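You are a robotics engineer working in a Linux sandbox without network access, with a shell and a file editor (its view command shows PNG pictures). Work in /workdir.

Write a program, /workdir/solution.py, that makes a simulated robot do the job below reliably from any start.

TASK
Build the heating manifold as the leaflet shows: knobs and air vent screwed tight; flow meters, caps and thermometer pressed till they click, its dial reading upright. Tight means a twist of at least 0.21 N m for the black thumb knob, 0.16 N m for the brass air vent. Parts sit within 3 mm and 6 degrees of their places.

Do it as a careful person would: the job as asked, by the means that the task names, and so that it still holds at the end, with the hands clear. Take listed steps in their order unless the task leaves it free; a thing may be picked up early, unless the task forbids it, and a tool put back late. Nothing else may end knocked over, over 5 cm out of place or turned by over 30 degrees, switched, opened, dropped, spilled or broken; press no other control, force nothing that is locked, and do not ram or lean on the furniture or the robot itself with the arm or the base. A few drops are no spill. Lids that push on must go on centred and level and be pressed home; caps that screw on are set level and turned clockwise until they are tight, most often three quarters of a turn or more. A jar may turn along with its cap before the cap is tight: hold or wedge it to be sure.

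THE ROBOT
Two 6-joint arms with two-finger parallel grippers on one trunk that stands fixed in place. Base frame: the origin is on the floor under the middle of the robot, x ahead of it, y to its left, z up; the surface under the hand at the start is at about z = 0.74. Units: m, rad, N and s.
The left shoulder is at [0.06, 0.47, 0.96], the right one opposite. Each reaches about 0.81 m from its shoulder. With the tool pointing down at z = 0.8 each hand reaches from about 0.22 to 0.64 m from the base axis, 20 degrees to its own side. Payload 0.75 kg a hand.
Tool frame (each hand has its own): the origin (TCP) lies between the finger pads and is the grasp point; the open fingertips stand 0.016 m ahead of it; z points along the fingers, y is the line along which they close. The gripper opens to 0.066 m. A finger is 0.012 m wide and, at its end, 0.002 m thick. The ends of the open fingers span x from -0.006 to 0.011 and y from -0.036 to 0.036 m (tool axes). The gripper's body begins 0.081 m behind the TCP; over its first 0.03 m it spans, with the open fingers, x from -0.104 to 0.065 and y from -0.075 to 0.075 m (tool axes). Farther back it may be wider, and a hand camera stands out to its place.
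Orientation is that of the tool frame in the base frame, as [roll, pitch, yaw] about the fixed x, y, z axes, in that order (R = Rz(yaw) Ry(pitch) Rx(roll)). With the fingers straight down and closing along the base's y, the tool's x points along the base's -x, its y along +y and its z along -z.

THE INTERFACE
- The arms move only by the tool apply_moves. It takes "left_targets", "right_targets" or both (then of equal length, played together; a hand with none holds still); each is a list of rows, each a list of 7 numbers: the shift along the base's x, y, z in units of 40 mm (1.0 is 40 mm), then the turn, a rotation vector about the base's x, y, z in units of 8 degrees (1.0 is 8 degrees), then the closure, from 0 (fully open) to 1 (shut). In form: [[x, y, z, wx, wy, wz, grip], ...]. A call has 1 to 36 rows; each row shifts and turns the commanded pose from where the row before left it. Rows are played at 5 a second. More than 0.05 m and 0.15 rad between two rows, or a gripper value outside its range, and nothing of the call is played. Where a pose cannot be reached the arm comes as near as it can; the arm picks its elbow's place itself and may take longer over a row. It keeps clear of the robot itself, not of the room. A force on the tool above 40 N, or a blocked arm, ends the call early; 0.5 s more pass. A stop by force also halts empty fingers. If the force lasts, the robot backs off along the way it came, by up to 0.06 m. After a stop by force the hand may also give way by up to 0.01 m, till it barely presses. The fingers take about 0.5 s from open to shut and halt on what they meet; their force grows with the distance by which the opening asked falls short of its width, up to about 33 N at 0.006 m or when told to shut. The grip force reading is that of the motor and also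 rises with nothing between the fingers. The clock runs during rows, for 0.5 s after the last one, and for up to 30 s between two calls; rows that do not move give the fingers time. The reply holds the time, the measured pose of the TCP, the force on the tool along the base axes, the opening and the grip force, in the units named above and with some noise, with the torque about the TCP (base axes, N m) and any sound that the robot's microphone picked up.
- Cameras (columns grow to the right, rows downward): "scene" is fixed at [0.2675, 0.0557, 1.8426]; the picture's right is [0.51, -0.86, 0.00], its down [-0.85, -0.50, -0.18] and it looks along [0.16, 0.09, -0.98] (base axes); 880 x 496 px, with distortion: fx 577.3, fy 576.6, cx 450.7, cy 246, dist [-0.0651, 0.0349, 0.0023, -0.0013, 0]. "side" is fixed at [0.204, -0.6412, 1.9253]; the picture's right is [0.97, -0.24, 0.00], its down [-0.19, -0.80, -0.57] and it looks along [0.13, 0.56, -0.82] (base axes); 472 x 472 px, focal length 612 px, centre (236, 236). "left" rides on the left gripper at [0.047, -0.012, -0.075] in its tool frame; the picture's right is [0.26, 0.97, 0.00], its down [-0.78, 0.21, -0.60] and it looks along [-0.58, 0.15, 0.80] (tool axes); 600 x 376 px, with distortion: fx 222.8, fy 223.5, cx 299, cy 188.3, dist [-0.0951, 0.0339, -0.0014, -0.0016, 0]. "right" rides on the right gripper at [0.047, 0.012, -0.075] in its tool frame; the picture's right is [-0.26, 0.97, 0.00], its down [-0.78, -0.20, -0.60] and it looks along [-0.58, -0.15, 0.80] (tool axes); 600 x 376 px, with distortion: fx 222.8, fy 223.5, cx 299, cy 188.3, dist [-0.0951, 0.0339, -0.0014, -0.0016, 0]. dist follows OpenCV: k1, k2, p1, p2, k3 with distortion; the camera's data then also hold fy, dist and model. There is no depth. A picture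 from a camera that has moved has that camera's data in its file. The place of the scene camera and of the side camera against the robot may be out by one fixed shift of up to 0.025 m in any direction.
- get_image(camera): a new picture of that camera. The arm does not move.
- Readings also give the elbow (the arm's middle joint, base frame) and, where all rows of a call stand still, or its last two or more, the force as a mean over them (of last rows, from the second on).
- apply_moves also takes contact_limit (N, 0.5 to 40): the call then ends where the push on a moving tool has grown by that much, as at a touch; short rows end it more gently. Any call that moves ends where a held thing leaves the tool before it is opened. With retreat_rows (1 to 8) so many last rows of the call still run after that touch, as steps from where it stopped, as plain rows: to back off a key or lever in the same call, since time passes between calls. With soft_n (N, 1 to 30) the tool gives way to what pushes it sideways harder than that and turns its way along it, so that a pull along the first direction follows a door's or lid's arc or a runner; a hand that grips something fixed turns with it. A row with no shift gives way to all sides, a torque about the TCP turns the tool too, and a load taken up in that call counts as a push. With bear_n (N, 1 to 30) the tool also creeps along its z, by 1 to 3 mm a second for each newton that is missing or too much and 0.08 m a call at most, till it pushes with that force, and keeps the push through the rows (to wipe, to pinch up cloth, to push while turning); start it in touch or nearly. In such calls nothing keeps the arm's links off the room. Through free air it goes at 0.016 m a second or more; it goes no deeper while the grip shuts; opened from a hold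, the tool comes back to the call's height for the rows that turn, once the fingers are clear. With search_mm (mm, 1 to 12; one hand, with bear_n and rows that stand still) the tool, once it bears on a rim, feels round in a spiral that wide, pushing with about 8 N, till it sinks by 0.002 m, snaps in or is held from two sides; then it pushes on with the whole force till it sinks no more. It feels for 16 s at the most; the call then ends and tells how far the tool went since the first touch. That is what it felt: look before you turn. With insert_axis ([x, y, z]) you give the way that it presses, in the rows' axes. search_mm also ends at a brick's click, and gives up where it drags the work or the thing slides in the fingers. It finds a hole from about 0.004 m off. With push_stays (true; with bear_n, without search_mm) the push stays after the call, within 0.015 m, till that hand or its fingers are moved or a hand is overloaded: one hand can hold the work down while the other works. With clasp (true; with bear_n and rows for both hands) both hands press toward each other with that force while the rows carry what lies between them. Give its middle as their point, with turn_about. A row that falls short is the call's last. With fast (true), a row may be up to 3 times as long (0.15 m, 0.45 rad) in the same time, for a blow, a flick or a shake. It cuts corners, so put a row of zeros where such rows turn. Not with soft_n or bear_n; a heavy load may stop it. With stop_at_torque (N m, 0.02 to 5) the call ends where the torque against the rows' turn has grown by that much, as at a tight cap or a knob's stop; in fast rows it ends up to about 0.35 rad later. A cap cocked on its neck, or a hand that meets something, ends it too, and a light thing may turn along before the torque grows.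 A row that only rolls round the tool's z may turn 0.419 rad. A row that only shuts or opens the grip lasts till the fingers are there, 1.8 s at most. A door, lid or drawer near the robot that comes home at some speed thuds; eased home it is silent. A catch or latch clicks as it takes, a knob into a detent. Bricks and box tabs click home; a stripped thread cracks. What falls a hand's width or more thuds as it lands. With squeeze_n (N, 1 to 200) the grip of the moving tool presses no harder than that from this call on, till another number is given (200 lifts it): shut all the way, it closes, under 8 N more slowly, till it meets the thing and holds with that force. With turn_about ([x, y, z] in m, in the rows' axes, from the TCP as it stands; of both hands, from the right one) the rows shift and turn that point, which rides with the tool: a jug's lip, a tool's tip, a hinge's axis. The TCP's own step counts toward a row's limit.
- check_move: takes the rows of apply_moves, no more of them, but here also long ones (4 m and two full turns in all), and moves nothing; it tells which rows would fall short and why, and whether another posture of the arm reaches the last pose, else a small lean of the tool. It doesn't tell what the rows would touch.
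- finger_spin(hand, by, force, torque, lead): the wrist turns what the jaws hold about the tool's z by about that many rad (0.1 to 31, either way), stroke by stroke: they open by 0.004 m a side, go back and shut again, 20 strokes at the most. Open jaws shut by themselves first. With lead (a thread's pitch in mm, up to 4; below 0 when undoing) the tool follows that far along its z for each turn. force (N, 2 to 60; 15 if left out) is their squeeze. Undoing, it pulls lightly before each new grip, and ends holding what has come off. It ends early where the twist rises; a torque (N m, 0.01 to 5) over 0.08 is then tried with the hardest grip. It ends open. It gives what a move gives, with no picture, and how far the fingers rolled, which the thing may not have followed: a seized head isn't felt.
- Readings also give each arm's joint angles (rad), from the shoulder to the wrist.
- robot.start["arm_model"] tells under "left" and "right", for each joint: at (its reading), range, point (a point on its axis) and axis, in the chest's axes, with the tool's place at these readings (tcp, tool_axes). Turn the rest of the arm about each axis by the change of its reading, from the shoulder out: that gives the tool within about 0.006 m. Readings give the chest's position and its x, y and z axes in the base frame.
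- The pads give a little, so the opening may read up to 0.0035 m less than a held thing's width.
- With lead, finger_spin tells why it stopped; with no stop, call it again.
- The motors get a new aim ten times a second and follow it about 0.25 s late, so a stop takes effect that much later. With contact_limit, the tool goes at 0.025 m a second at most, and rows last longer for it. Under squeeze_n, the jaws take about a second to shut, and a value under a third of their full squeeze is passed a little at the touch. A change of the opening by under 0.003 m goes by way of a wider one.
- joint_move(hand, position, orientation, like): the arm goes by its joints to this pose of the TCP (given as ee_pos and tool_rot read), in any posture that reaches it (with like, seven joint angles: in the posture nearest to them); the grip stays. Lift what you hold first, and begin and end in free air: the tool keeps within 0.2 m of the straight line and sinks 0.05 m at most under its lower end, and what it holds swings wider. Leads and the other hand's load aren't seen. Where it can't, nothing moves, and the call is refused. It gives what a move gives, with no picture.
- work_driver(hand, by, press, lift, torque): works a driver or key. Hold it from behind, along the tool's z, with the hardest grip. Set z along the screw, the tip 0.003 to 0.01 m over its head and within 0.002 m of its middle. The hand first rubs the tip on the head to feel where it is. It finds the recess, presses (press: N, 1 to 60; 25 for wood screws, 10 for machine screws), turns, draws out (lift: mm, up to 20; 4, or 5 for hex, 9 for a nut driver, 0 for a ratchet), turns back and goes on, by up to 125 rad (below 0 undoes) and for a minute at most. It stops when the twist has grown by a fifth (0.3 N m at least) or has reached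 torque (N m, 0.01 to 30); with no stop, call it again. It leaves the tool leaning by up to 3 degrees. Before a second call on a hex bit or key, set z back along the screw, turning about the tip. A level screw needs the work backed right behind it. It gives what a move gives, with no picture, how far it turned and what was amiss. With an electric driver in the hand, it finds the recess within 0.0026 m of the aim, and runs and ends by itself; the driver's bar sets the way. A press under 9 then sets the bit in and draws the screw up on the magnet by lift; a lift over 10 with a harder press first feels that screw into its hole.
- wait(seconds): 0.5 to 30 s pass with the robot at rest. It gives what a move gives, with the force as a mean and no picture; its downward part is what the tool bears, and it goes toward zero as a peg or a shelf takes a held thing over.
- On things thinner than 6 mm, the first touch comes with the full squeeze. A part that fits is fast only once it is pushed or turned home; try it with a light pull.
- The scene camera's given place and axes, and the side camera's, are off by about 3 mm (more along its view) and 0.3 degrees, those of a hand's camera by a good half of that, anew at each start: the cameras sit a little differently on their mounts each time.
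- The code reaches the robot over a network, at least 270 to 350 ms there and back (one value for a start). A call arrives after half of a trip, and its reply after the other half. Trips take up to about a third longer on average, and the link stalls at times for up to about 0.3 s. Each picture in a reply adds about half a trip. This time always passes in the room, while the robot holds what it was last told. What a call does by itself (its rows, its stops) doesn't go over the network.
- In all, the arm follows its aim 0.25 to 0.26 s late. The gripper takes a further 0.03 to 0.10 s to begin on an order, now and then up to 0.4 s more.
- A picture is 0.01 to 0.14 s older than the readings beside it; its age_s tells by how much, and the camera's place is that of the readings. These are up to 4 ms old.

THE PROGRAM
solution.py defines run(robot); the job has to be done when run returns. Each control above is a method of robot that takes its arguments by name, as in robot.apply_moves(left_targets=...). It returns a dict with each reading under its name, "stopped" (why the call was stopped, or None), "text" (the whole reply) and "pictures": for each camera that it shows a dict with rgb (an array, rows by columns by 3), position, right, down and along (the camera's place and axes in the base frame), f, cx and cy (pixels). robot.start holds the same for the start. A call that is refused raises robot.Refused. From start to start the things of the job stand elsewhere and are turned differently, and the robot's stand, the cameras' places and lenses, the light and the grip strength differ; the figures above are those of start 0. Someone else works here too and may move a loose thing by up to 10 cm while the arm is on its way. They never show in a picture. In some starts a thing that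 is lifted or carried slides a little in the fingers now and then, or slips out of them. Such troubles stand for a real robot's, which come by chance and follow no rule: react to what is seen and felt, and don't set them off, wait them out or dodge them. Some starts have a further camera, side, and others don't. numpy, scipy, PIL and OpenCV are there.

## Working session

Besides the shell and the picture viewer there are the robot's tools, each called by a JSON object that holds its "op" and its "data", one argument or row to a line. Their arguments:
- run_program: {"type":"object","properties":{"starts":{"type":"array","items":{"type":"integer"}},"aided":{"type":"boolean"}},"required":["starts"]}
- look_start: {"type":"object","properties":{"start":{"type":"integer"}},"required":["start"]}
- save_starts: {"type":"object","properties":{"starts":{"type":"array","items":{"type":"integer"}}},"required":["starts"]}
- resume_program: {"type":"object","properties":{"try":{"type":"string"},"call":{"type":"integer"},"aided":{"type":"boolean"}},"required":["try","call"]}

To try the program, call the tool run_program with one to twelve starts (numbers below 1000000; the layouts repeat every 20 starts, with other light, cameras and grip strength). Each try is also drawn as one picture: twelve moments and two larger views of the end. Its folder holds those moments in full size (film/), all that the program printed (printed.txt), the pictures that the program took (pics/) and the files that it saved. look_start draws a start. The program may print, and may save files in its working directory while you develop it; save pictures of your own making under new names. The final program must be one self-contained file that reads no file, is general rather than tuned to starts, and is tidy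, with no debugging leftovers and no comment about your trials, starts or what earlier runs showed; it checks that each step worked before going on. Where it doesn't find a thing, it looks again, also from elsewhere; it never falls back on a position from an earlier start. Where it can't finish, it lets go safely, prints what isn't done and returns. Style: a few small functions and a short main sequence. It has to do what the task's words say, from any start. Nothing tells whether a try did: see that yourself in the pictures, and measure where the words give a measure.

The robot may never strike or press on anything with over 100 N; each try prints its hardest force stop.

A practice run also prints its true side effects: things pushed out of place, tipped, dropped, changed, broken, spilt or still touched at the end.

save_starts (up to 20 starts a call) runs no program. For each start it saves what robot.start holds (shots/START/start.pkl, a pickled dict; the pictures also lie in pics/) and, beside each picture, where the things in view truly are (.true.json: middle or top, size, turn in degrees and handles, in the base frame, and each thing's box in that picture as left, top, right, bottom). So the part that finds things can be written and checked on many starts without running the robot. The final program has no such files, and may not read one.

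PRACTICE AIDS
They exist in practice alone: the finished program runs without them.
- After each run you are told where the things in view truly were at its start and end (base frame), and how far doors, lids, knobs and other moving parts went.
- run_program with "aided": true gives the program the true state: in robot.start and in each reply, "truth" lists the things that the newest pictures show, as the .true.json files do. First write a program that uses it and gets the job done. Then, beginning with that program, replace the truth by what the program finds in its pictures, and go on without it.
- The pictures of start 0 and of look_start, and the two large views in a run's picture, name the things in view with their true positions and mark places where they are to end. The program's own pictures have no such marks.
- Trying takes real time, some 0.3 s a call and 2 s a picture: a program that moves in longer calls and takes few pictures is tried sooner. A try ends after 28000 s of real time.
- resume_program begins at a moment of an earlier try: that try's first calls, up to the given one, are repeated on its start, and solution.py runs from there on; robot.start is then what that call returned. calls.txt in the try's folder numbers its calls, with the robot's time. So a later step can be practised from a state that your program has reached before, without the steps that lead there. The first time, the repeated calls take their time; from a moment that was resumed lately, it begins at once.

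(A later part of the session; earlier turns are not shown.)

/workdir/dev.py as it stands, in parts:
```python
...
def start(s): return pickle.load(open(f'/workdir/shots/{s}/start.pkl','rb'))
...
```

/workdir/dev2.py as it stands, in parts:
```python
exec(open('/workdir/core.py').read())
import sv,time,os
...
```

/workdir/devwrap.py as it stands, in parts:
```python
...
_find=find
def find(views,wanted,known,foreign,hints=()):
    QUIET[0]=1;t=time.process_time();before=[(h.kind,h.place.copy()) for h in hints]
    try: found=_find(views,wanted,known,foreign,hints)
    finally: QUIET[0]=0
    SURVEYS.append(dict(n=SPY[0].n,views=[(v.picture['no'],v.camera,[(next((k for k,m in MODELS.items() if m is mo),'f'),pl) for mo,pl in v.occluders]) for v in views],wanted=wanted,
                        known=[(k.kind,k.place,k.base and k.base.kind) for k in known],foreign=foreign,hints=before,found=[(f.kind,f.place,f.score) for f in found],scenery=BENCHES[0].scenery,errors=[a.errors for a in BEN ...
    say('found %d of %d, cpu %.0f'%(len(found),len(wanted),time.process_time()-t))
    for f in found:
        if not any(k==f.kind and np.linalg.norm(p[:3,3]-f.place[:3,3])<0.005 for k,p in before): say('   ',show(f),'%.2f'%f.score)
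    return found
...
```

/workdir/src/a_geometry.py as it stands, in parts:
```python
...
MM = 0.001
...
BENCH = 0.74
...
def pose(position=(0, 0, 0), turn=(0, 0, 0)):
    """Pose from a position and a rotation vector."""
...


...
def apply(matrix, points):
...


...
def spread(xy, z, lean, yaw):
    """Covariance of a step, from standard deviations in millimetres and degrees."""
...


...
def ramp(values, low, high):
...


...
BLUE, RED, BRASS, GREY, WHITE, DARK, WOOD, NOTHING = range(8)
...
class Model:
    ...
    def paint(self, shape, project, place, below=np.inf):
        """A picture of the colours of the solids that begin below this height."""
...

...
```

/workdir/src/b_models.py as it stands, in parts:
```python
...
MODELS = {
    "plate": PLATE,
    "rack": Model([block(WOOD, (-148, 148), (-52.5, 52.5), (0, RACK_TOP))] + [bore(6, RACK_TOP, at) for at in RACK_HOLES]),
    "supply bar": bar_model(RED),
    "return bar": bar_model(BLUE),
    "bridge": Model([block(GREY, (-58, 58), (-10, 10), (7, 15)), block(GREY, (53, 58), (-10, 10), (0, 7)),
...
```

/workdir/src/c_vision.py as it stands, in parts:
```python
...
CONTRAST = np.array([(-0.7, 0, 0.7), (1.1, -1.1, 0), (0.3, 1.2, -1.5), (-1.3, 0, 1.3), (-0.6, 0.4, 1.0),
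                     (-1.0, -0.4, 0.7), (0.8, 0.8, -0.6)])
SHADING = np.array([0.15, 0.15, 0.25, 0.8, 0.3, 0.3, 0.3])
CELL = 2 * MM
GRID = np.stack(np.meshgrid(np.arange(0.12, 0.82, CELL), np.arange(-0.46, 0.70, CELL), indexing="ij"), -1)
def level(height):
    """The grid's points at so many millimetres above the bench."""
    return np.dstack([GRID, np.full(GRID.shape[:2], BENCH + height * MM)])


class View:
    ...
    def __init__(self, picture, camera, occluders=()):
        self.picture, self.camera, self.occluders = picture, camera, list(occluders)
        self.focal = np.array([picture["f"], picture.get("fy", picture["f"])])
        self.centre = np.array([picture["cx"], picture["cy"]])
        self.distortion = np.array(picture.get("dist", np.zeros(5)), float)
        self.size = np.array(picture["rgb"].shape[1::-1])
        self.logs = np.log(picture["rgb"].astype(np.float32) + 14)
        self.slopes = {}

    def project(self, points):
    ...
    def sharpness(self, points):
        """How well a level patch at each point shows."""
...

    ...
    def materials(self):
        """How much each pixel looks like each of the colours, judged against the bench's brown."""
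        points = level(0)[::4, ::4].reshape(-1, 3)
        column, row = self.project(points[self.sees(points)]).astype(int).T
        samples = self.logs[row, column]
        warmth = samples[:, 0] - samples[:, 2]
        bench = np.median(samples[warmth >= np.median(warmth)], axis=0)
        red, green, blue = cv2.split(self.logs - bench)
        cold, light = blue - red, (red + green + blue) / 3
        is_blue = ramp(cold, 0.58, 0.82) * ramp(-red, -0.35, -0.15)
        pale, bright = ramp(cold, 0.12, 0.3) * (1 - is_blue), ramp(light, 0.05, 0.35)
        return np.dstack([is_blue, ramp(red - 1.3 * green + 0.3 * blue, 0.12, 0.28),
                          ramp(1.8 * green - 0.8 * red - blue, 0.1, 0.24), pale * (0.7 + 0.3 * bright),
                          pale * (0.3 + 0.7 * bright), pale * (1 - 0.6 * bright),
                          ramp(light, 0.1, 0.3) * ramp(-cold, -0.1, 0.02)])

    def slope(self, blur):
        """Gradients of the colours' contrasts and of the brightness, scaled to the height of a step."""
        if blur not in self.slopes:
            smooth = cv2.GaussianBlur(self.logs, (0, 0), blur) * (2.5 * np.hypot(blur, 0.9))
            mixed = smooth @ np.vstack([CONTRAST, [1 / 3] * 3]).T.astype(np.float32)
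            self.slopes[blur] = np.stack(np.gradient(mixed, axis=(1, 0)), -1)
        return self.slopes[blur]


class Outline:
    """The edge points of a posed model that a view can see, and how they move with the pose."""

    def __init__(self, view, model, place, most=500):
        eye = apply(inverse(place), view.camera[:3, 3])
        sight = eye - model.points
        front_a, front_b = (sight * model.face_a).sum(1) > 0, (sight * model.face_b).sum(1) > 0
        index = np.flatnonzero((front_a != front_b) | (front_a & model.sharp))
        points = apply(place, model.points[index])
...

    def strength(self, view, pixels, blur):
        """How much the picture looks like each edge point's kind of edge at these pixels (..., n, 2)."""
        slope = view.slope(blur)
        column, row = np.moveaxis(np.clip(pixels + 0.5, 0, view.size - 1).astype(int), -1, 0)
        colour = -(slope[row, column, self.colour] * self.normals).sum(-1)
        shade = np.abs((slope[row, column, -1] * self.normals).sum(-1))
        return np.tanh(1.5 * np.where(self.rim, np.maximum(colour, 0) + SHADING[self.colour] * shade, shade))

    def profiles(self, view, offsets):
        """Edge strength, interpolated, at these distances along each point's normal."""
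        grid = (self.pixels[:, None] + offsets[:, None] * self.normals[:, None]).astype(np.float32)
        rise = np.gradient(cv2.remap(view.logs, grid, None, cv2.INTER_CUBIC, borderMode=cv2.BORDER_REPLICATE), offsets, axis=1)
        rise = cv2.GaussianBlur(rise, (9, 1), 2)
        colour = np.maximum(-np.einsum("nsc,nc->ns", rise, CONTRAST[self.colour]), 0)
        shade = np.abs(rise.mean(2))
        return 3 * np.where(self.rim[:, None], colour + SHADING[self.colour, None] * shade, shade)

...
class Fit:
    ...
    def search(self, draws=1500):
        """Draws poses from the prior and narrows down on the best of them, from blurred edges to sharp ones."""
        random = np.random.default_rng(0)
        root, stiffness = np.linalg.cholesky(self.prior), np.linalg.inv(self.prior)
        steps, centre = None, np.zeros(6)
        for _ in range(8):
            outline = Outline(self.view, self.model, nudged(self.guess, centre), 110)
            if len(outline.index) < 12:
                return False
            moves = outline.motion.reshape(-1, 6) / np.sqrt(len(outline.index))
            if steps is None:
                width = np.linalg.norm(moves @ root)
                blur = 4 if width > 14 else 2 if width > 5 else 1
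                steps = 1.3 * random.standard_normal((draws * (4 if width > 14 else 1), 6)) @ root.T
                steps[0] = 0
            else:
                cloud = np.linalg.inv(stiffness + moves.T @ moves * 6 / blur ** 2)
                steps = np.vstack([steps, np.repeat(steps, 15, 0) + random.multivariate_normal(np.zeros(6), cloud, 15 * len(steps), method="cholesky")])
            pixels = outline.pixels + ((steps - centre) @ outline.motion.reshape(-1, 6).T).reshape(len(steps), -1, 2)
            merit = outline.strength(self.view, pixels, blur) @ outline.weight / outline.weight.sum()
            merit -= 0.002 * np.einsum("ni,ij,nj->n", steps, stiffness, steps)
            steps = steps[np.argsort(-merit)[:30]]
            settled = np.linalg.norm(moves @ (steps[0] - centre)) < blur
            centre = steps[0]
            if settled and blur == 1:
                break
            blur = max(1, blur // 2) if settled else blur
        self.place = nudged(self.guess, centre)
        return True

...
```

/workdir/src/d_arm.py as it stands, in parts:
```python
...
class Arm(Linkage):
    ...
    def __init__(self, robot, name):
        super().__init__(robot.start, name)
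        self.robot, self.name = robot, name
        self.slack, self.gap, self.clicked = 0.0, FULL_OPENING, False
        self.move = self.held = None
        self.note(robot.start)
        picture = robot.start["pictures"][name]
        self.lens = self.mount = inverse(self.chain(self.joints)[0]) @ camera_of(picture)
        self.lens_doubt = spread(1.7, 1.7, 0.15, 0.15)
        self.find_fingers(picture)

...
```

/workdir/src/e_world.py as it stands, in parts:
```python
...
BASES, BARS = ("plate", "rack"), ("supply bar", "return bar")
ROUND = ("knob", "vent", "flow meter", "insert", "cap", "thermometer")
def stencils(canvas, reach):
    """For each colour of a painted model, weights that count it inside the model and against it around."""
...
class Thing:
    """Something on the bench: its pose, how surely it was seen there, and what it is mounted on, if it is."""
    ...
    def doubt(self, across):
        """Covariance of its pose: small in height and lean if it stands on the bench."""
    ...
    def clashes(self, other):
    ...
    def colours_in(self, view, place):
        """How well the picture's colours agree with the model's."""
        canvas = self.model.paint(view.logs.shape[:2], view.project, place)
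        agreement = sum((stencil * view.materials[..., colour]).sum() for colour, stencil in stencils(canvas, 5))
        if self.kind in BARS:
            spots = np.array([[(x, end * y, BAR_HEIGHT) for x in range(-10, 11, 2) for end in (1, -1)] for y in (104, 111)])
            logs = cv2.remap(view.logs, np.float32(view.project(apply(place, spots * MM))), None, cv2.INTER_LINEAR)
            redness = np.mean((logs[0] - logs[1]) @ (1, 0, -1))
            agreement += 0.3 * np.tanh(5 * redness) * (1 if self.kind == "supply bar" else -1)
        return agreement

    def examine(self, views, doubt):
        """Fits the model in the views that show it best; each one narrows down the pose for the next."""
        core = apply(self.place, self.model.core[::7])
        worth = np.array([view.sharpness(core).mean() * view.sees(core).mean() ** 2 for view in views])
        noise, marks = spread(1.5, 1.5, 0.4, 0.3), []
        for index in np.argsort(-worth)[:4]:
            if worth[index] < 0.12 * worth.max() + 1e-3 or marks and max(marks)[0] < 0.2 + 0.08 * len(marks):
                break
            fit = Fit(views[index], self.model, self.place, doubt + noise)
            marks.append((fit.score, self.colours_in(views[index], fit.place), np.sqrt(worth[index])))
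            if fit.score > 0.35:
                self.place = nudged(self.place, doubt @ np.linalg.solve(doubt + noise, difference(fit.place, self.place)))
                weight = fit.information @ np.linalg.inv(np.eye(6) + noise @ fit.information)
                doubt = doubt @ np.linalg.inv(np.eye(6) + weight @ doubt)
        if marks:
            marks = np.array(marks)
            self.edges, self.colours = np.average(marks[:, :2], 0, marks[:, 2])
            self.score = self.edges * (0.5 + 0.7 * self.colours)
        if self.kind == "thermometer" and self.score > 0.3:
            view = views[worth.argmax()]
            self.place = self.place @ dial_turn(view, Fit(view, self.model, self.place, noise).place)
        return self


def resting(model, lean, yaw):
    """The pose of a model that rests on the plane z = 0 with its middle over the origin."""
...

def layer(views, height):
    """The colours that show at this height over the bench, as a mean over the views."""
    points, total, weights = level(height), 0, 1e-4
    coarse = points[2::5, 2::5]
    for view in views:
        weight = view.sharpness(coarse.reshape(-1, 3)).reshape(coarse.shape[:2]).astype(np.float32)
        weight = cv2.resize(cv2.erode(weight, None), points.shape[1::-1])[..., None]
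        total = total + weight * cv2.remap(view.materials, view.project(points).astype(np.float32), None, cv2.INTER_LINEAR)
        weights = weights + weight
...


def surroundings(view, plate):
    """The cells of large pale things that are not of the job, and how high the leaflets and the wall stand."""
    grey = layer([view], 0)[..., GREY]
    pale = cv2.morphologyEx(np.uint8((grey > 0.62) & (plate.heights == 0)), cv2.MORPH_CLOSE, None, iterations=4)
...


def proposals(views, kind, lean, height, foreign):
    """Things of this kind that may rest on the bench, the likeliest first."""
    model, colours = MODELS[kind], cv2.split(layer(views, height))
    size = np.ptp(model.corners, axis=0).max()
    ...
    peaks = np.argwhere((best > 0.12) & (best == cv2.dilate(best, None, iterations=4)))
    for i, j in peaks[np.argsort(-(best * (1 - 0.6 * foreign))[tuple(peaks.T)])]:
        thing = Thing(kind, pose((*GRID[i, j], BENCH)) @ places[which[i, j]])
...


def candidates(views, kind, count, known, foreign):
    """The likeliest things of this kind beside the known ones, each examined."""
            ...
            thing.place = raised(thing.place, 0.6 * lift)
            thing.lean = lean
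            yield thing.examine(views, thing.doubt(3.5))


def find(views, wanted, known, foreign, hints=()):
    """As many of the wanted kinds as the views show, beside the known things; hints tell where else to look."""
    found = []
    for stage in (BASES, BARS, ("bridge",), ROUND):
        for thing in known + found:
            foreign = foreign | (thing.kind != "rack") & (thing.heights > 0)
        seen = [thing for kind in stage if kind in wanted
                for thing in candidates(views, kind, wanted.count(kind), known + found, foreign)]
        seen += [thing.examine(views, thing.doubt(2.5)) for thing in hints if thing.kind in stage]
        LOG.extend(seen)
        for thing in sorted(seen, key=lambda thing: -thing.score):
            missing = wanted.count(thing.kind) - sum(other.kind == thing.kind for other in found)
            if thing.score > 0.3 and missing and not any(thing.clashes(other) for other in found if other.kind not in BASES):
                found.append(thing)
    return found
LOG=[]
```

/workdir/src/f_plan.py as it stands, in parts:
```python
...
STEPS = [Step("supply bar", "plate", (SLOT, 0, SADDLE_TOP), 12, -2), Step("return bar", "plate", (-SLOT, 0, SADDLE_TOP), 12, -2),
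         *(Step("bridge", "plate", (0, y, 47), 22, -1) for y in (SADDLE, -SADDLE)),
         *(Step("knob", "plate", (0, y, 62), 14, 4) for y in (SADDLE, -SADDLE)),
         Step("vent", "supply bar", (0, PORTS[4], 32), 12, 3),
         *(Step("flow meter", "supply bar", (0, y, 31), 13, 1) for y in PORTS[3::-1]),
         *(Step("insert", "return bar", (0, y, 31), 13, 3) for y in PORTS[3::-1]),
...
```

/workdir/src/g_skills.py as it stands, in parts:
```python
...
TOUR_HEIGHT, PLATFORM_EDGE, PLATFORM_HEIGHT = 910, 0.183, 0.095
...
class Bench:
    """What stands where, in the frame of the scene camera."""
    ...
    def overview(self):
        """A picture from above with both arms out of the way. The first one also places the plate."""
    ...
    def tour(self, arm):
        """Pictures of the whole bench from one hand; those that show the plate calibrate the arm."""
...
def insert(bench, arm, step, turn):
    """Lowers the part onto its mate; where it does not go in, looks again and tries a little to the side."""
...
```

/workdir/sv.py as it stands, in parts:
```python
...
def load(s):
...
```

```bash
cd /workdir && cat > replay.py <<'EOF'
exec(open('/workdir/core.py').read())
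import glob,json,time,os,resource
from PIL import Image
def pic_files(folder): return [f for f in sorted(glob.glob(folder+'/pics/*.png'),key=lambda f:int(os.path.basename(f).split('_')[0])) if not os.path.basename(f).startswith('000_')]
def read_pic(f):
    p=json.load(open(f[:-4]+'.json'));p['rgb']=np.array(Image.open(f).convert('RGB'));return p
class Replay:
    def __init__(s,folder):
        n=folder.rstrip('/').split('start')[-1];s.files=iter(pic_files(folder))
        s.start=pickle.load(open(f'/workdir/shots/{n}/start.pkl','rb')) if os.path.exists(f'/workdir/shots/{n}/start.pkl') else None
    def get_image(s,camera):
        f=next(s.files);assert camera in f,(camera,f);return {'pictures':{camera:read_pic(f)}}
def replay_views(folder):
    global travel,park
    keep=travel,park;travel=park=lambda *a:None
    b=Bench(Replay(folder));views=[b.overview()]+[v for arm in b.arms for v in b.tour(arm)]
    travel,park=keep
    b.scenery[GRID[:,0,0]<PLATFORM_EDGE+b.arms[0].errors[12]]=PLATFORM_HEIGHT
    return b,views
WANT=[s.kind for s in STEPS]+['rack']
def rss(): return resource.getrusage(resource.RUSAGE_SELF).ru_maxrss/1024
EOF
cat > /tmp/a.py <<'EOF'
exec(open('replay.py').read())
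import cProfile,pstats
print('rss',rss());t=time.process_time();w=time.time()
b,views=replay_views('runs/021_start120');print('tour',time.process_time()-t,time.time()-w,rss())
pr=cProfile.Profile();pr.enable();t=time.process_time();w=time.time()
F=find(views,WANT,b.fixed,b.foreign);pr.disable();print(len(F),time.process_time()-t,time.time()-w,rss())
pstats.Stats(pr).sort_stats('tottime').print_stats(16)
EOF
sleep 20; ls shots | tail -3; python3 - < /tmp/a.py | cut -c1-150; env | grep -i thread; python3 -c "import threadpoolctl" 
```

```text
8
80
9
rss 102.73046875
tour 15.153864162 9.54132604598999 377.41796875
21 61.93680938200001 36.864319801330566 1178.6484375
         2219891 function calls in 36.864 seconds

   Ordered by: internal time
   List reduced from 286 to 16 due to restriction <16>

   ncalls  tottime  percall  cumtime  percall filename:lineno(function)
     1179   10.843    0.009   10.843    0.009 {filter2D}
    21132    3.514    0.000    5.195    0.000 <string>:305(project)
      727    3.468    0.005    7.844    0.011 <string>:386(strength)
    75235    2.948    0.000    2.948    0.000 {method 'reduce' of 'numpy.ufunc' objects}
     1683    1.846    0.001    1.846    0.001 {remap}
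    16672    1.586    0.000    1.586    0.000 {method 'reduceat' of 'numpy.ufunc' objects}
     8078    1.257    0.000    3.252    0.000 <string>:187(hides)
     2455    1.251    0.001    1.443    0.001 <string>:717(stencils)
    47923    1.085    0.000    1.093    0.000 <string>:43(apply)
       17    0.615    0.036    8.326    0.490 <string>:821(layer)
     2092    0.505    0.000    3.788    0.002 <string>:358(__init__)
      856    0.476    0.001    1.682    0.002 <string>:782(<genexpr>)
      273    0.439    0.002    9.672    0.035 <string>:426(search)

Traceback (most recent call last):
  File "<string>", line 1, in <module>
    import threadpoolctl
ModuleNotFoundError: No module named 'threadpoolctl'
```

```bash
cd /workdir && cat > sub.py <<'EOF'
def sub(path, old, new, count=1):
    path='/workdir/src/'+next(f for f in sorted(__import__('os').listdir('/workdir/src')) if f.startswith(path)) if len(path)==1 else path
    s=open(path).read(); assert s.count(old)>=1, (path, old); open(path,'w').write(s.replace(old,new,count))
def between(path,a,b,new):
    path='/workdir/src/'+next(f for f in sorted(__import__('os').listdir('/workdir/src')) if f.startswith(path)) if len(path)==1 else path
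    s=open(path).read();i=s.index(a);j=s.index(b,i) if b else len(s);open(path,'w').write(s[:i]+new+s[j:])
EOF
python3 - <<'EOF'
exec(open('/workdir/sub.py').read())
sub('c',"        self.slopes = {}\n","")
between('c','    def slope(self, blur):','class Outline:','''    def slopes(self, low, high, mixes, blur):
        """Gradients (x + iy) of mixes of the colours within a window, scaled to the height of a step."""
        smooth = cv2.GaussianBlur(self.logs[low[1]:high[1], low[0]:high[0]], (0, 0), blur)
        mixed = [cv2.transform(smooth, mix[None] * 1.25 * np.hypot(blur, 0.9)) for mix in mixes]
        return np.array([cv2.merge([cv2.Sobel(one, -1, dx, 1 - dx, ksize=1) for dx in (1, 0)]) for one in mixed]).view(np.complex64)


''')
between('c','    def strength(self','    def profiles(','''    def strength(self, view, steps, blur):
        """For each step of the pose, how much the picture looks like the outline's edges there."""
        motion, steps = np.float32(self.motion), np.float32(steps)
        column, row = (np.int32(np.clip(steps @ motion[:, k].T + np.float32(self.pixels[:, k] + 0.5), 0, int(view.size[k]) - 1))
                       for k in (0, 1))
        low = np.maximum(np.array([column.min(), row.min()]) - 3 * blur, 0)
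        colours, channel = np.unique(self.colour, return_inverse=True)
        slopes = view.slopes(low, np.array([column.max(), row.max()]) + 3 * blur, [np.full(3, 1 / 3), *CONTRAST[colours]], blur)
        cell, across = (row - int(low[1])) * slopes.shape[2] + column - int(low[0]), np.complex64(self.normals @ (1, -1j))
        shade = np.abs((slopes.take(cell) * across).real) * np.float32(np.where(self.rim, SHADING[self.colour], 1))
        colour = np.maximum(-(slopes.take(cell + np.int32(channel + 1) * slopes[0].size) * across).real, 0) * self.rim
        return np.tanh(1.5 * (colour + shade)) @ np.float32(self.weight / self.weight.sum())

''')
between('c','            pixels = outline.pixels + ((steps - centre)','            steps = steps[np.argsort','''            merit = outline.strength(self.view, steps - centre, blur) - 0.002 * (steps @ stiffness * steps).sum(1)
''')
sub('c','''        return np.dstack([is_blue, ramp(red - 1.3 * green + 0.3 * blue, 0.12, 0.28),
                          ramp(1.8 * green - 0.8 * red - blue, 0.1, 0.24), pale * (0.7 + 0.3 * bright),
                          pale * (0.3 + 0.7 * bright), pale * (1 - 0.6 * bright),
                          ramp(light, 0.1, 0.3) * ramp(-cold, -0.1, 0.02)])
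''','''        return np.uint8(255 * np.array([
            is_blue, ramp(red - 1.3 * green + 0.3 * blue, 0.12, 0.28), ramp(1.8 * green - 0.8 * red - blue, 0.1, 0.24),
            pale * (0.7 + 0.3 * bright), pale * (0.3 + 0.7 * bright), pale * (1 - 0.6 * bright),
            ramp(light, 0.1, 0.3) * ramp(-cold, -0.1, 0.02)]))
''')
sub('c','"""How much each pixel looks like each of the colours, judged','"""How much, up to 255, each pixel looks like each of the colours, judged')
sub('c','points = level(0)[::4, ::4].reshape(-1, 3)','points = level(0).reshape(-1, 3)')
sub('c','''    """The grid's points at so many millimetres above the bench."""
    return np.dstack([GRID, np.full(GRID.shape[:2], BENCH + height * MM)])''','''    """Every fifth of the grid's points, at so many millimetres above the bench."""
    return np.insert(GRID[2::5, 2::5], 2, BENCH + height * MM, axis=2)''')
between('e','def layer(','def surroundings(','''def layer(views, height, colours):
    """How much each of these colours shows at this height over the bench, as a mean over the views."""
    points, size = level(height), GRID.shape[1::-1]
    totals, weights = {colour: 0 for colour in colours}, 1e-4
    for view in views:
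        weight = np.float32(view.sharpness(points.reshape(-1, 3))).reshape(points.shape[:2])
        weight, pixels = cv2.resize(cv2.erode(weight, None), size), cv2.resize(np.float32(view.project(points)), size)
        weights += weight
        for colour in colours:
            totals[colour] += weight * cv2.remap(view.materials[colour], pixels, None, cv2.INTER_LINEAR)
    return {colour: total / weights / 255 for colour, total in totals.items()}


''')
sub('e','grey = layer([view], 0)[..., GREY]','grey = layer([view], 0, [GREY])[GREY]')
between('e','    model, colours = MODELS[kind], cv2.split','    for i, j in peaks','''    model, size = MODELS[kind], np.ptp(MODELS[kind].corners, axis=0).max()
    stride = 2 if size > 0.2 else 1
    colours = {colour: cv2.resize(shown, None, fx=1 / stride, fy=1 / stride, interpolation=cv2.INTER_AREA)
               for colour, shown in layer(views, height, set(model.colour)).items()}
    cells = cv2.resize(GRID, None, fx=1 / stride, fy=1 / stride, interpolation=cv2.INTER_AREA)
    count, half = 1 if kind in ROUND and lean in (0, 180) else int(12 + 240 * size), int(0.6 * size / CELL / stride) + 6
    places = [resting(model, lean, yaw) for yaw in np.arange(count) * 2 * np.pi / count]
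    best, which = np.zeros(cells.shape[:2], np.float32), np.zeros(cells.shape[:2], int)
    for index, place in enumerate(places):
        canvas = model.paint((2 * half + 1,) * 2, lambda points: points[:, 1::-1] / CELL / stride + half, place,
                             height * MM if count == 1 else np.inf)
        score = sum(cv2.filter2D(colours[colour], -1, stencil) for colour, stencil in stencils(canvas, 4 // stride))
        which[score > best], best = index, np.maximum(best, score)
    peaks = np.argwhere((best > 0.12) & (best == cv2.dilate(best, None, iterations=4 // stride)))
    best[np.broadcast_to(foreign, GRID.shape[:2])[::stride, ::stride]] *= 0.4
''')
between('e','    for i, j in peaks','def candidates','''    for i, j in peaks[np.argsort(-best[tuple(peaks.T)])]:
        yield Thing(kind, pose((*cells[i, j], BENCH)) @ places[which[i, j]])


''')
between('e','        canvas = self.model.paint(view.logs','        if self.kind in BARS:','''        pixels = view.project(apply(place, self.model.corners))
        low, high = np.clip([pixels.min(0) - 7, pixels.max(0) + 8], [(0, 0), (1, 1)], [view.size - 1, view.size]).astype(int)
        canvas = self.model.paint((high - low)[::-1], lambda points: view.project(points) - low, place)
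        materials = view.materials[:, low[1]:high[1], low[0]:high[0]]
        agreement = sum((stencil * materials[colour]).sum() for colour, stencil in stencils(canvas, 5)) / 255
''')
sub('e','''            self.edges, self.colours = np.average(marks[:, :2], 0, marks[:, 2])
            self.score = self.edges * (0.5 + 0.7 * self.colours)
''','''            edges, colours = np.average(marks[:, :2], 0, marks[:, 2])
            self.score = edges * (0.5 + 0.7 * colours)
''')
sub('e',"noise, marks = spread(1.5, 1.5, 0.4, 0.3), []","noise, marks, self.score = spread(1.5, 1.5, 0.4, 0.3), [], 0.0")
sub('e',"            thing.lean = lean\n","")
between('e','def find(',None,'''def find(views, wanted, known, foreign, hints=()):
    """As many of the wanted kinds as the views show, beside the known things; hints tell where to look first."""
    hints = [thing.examine(views, thing.doubt(2.5)) for thing in hints]
    found = [thing for thing in hints if thing.score > 0.55]

    def missing(kind):
        return wanted.count(kind) - sum(thing.kind == kind for thing in found)

    for stage in (BASES, BARS, ("bridge",), ROUND):
        for thing in known + found:
            foreign = foreign | (thing.kind != "rack") & (thing.heights > 0)
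        seen = [thing for kind in filter(missing, stage) for thing in candidates(views, kind, missing(kind), known + found, foreign)]
        for thing in sorted(seen + [hint for hint in hints if hint.kind in stage], key=lambda thing: -thing.score):
            if thing.score > 0.3 and missing(thing.kind) and not any(thing.clashes(other) for other in found if other.kind not in BASES):
                found.append(thing)
    return found
''')
EOF
python3 - < /tmp/a.py | cut -c1-150; OPENBLAS_NUM_THREADS=1 python3 - < /tmp/a.py | head -3
```

```text
rss 103.015625
tour 5.018370977 2.989330291748047 181.9609375
21 24.617241787 14.598862171173096 231.6484375
         2248032 function calls in 14.599 seconds

   Ordered by: internal time
   List reduced from 295 to 16 due to restriction <16>

   ncalls  tottime  percall  cumtime  percall filename:lineno(function)
     1179    4.901    0.004    4.901    0.004 {filter2D}
    16719    1.222    0.000    1.222    0.000 {method 'reduceat' of 'numpy.ufunc' objects}
     8109    1.035    0.000    2.568    0.000 <string>:187(hides)
     2068    0.791    0.000    0.791    0.000 {remap}
    21396    0.751    0.000    1.303    0.000 <string>:304(project)
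      757    0.489    0.001    1.102    0.001 <string>:383(strength)
    77886    0.486    0.000    0.486    0.000 {method 'reduce' of 'numpy.ufunc' objects}
     2102    0.370    0.000    2.912    0.001 <string>:355(__init__)
    48386    0.248    0.000    0.255    0.000 <string>:43(apply)
    16719    0.247    0.000    0.262    0.000 <string>:180(heights)
       17    0.190    0.011    2.807    0.165 <string>:824(layer)
     1548    0.178    0.000    0.178    0.000 {method 'take' of 'numpy.ndarray' objects}
     1345    0.178    0.000    0.717    0.001 <string>:396(profiles)
     2271    0.164    0.000    0.206    0.000 <string>:386(<genexpr>)
      269    0.127    0.000    2.265    0.008 <string>:428(search)


rss 102.78515625
tour 2.970029696 2.9702277183532715 181.12890625
21 14.179735268000002 13.709150075912476 229.01953125
```

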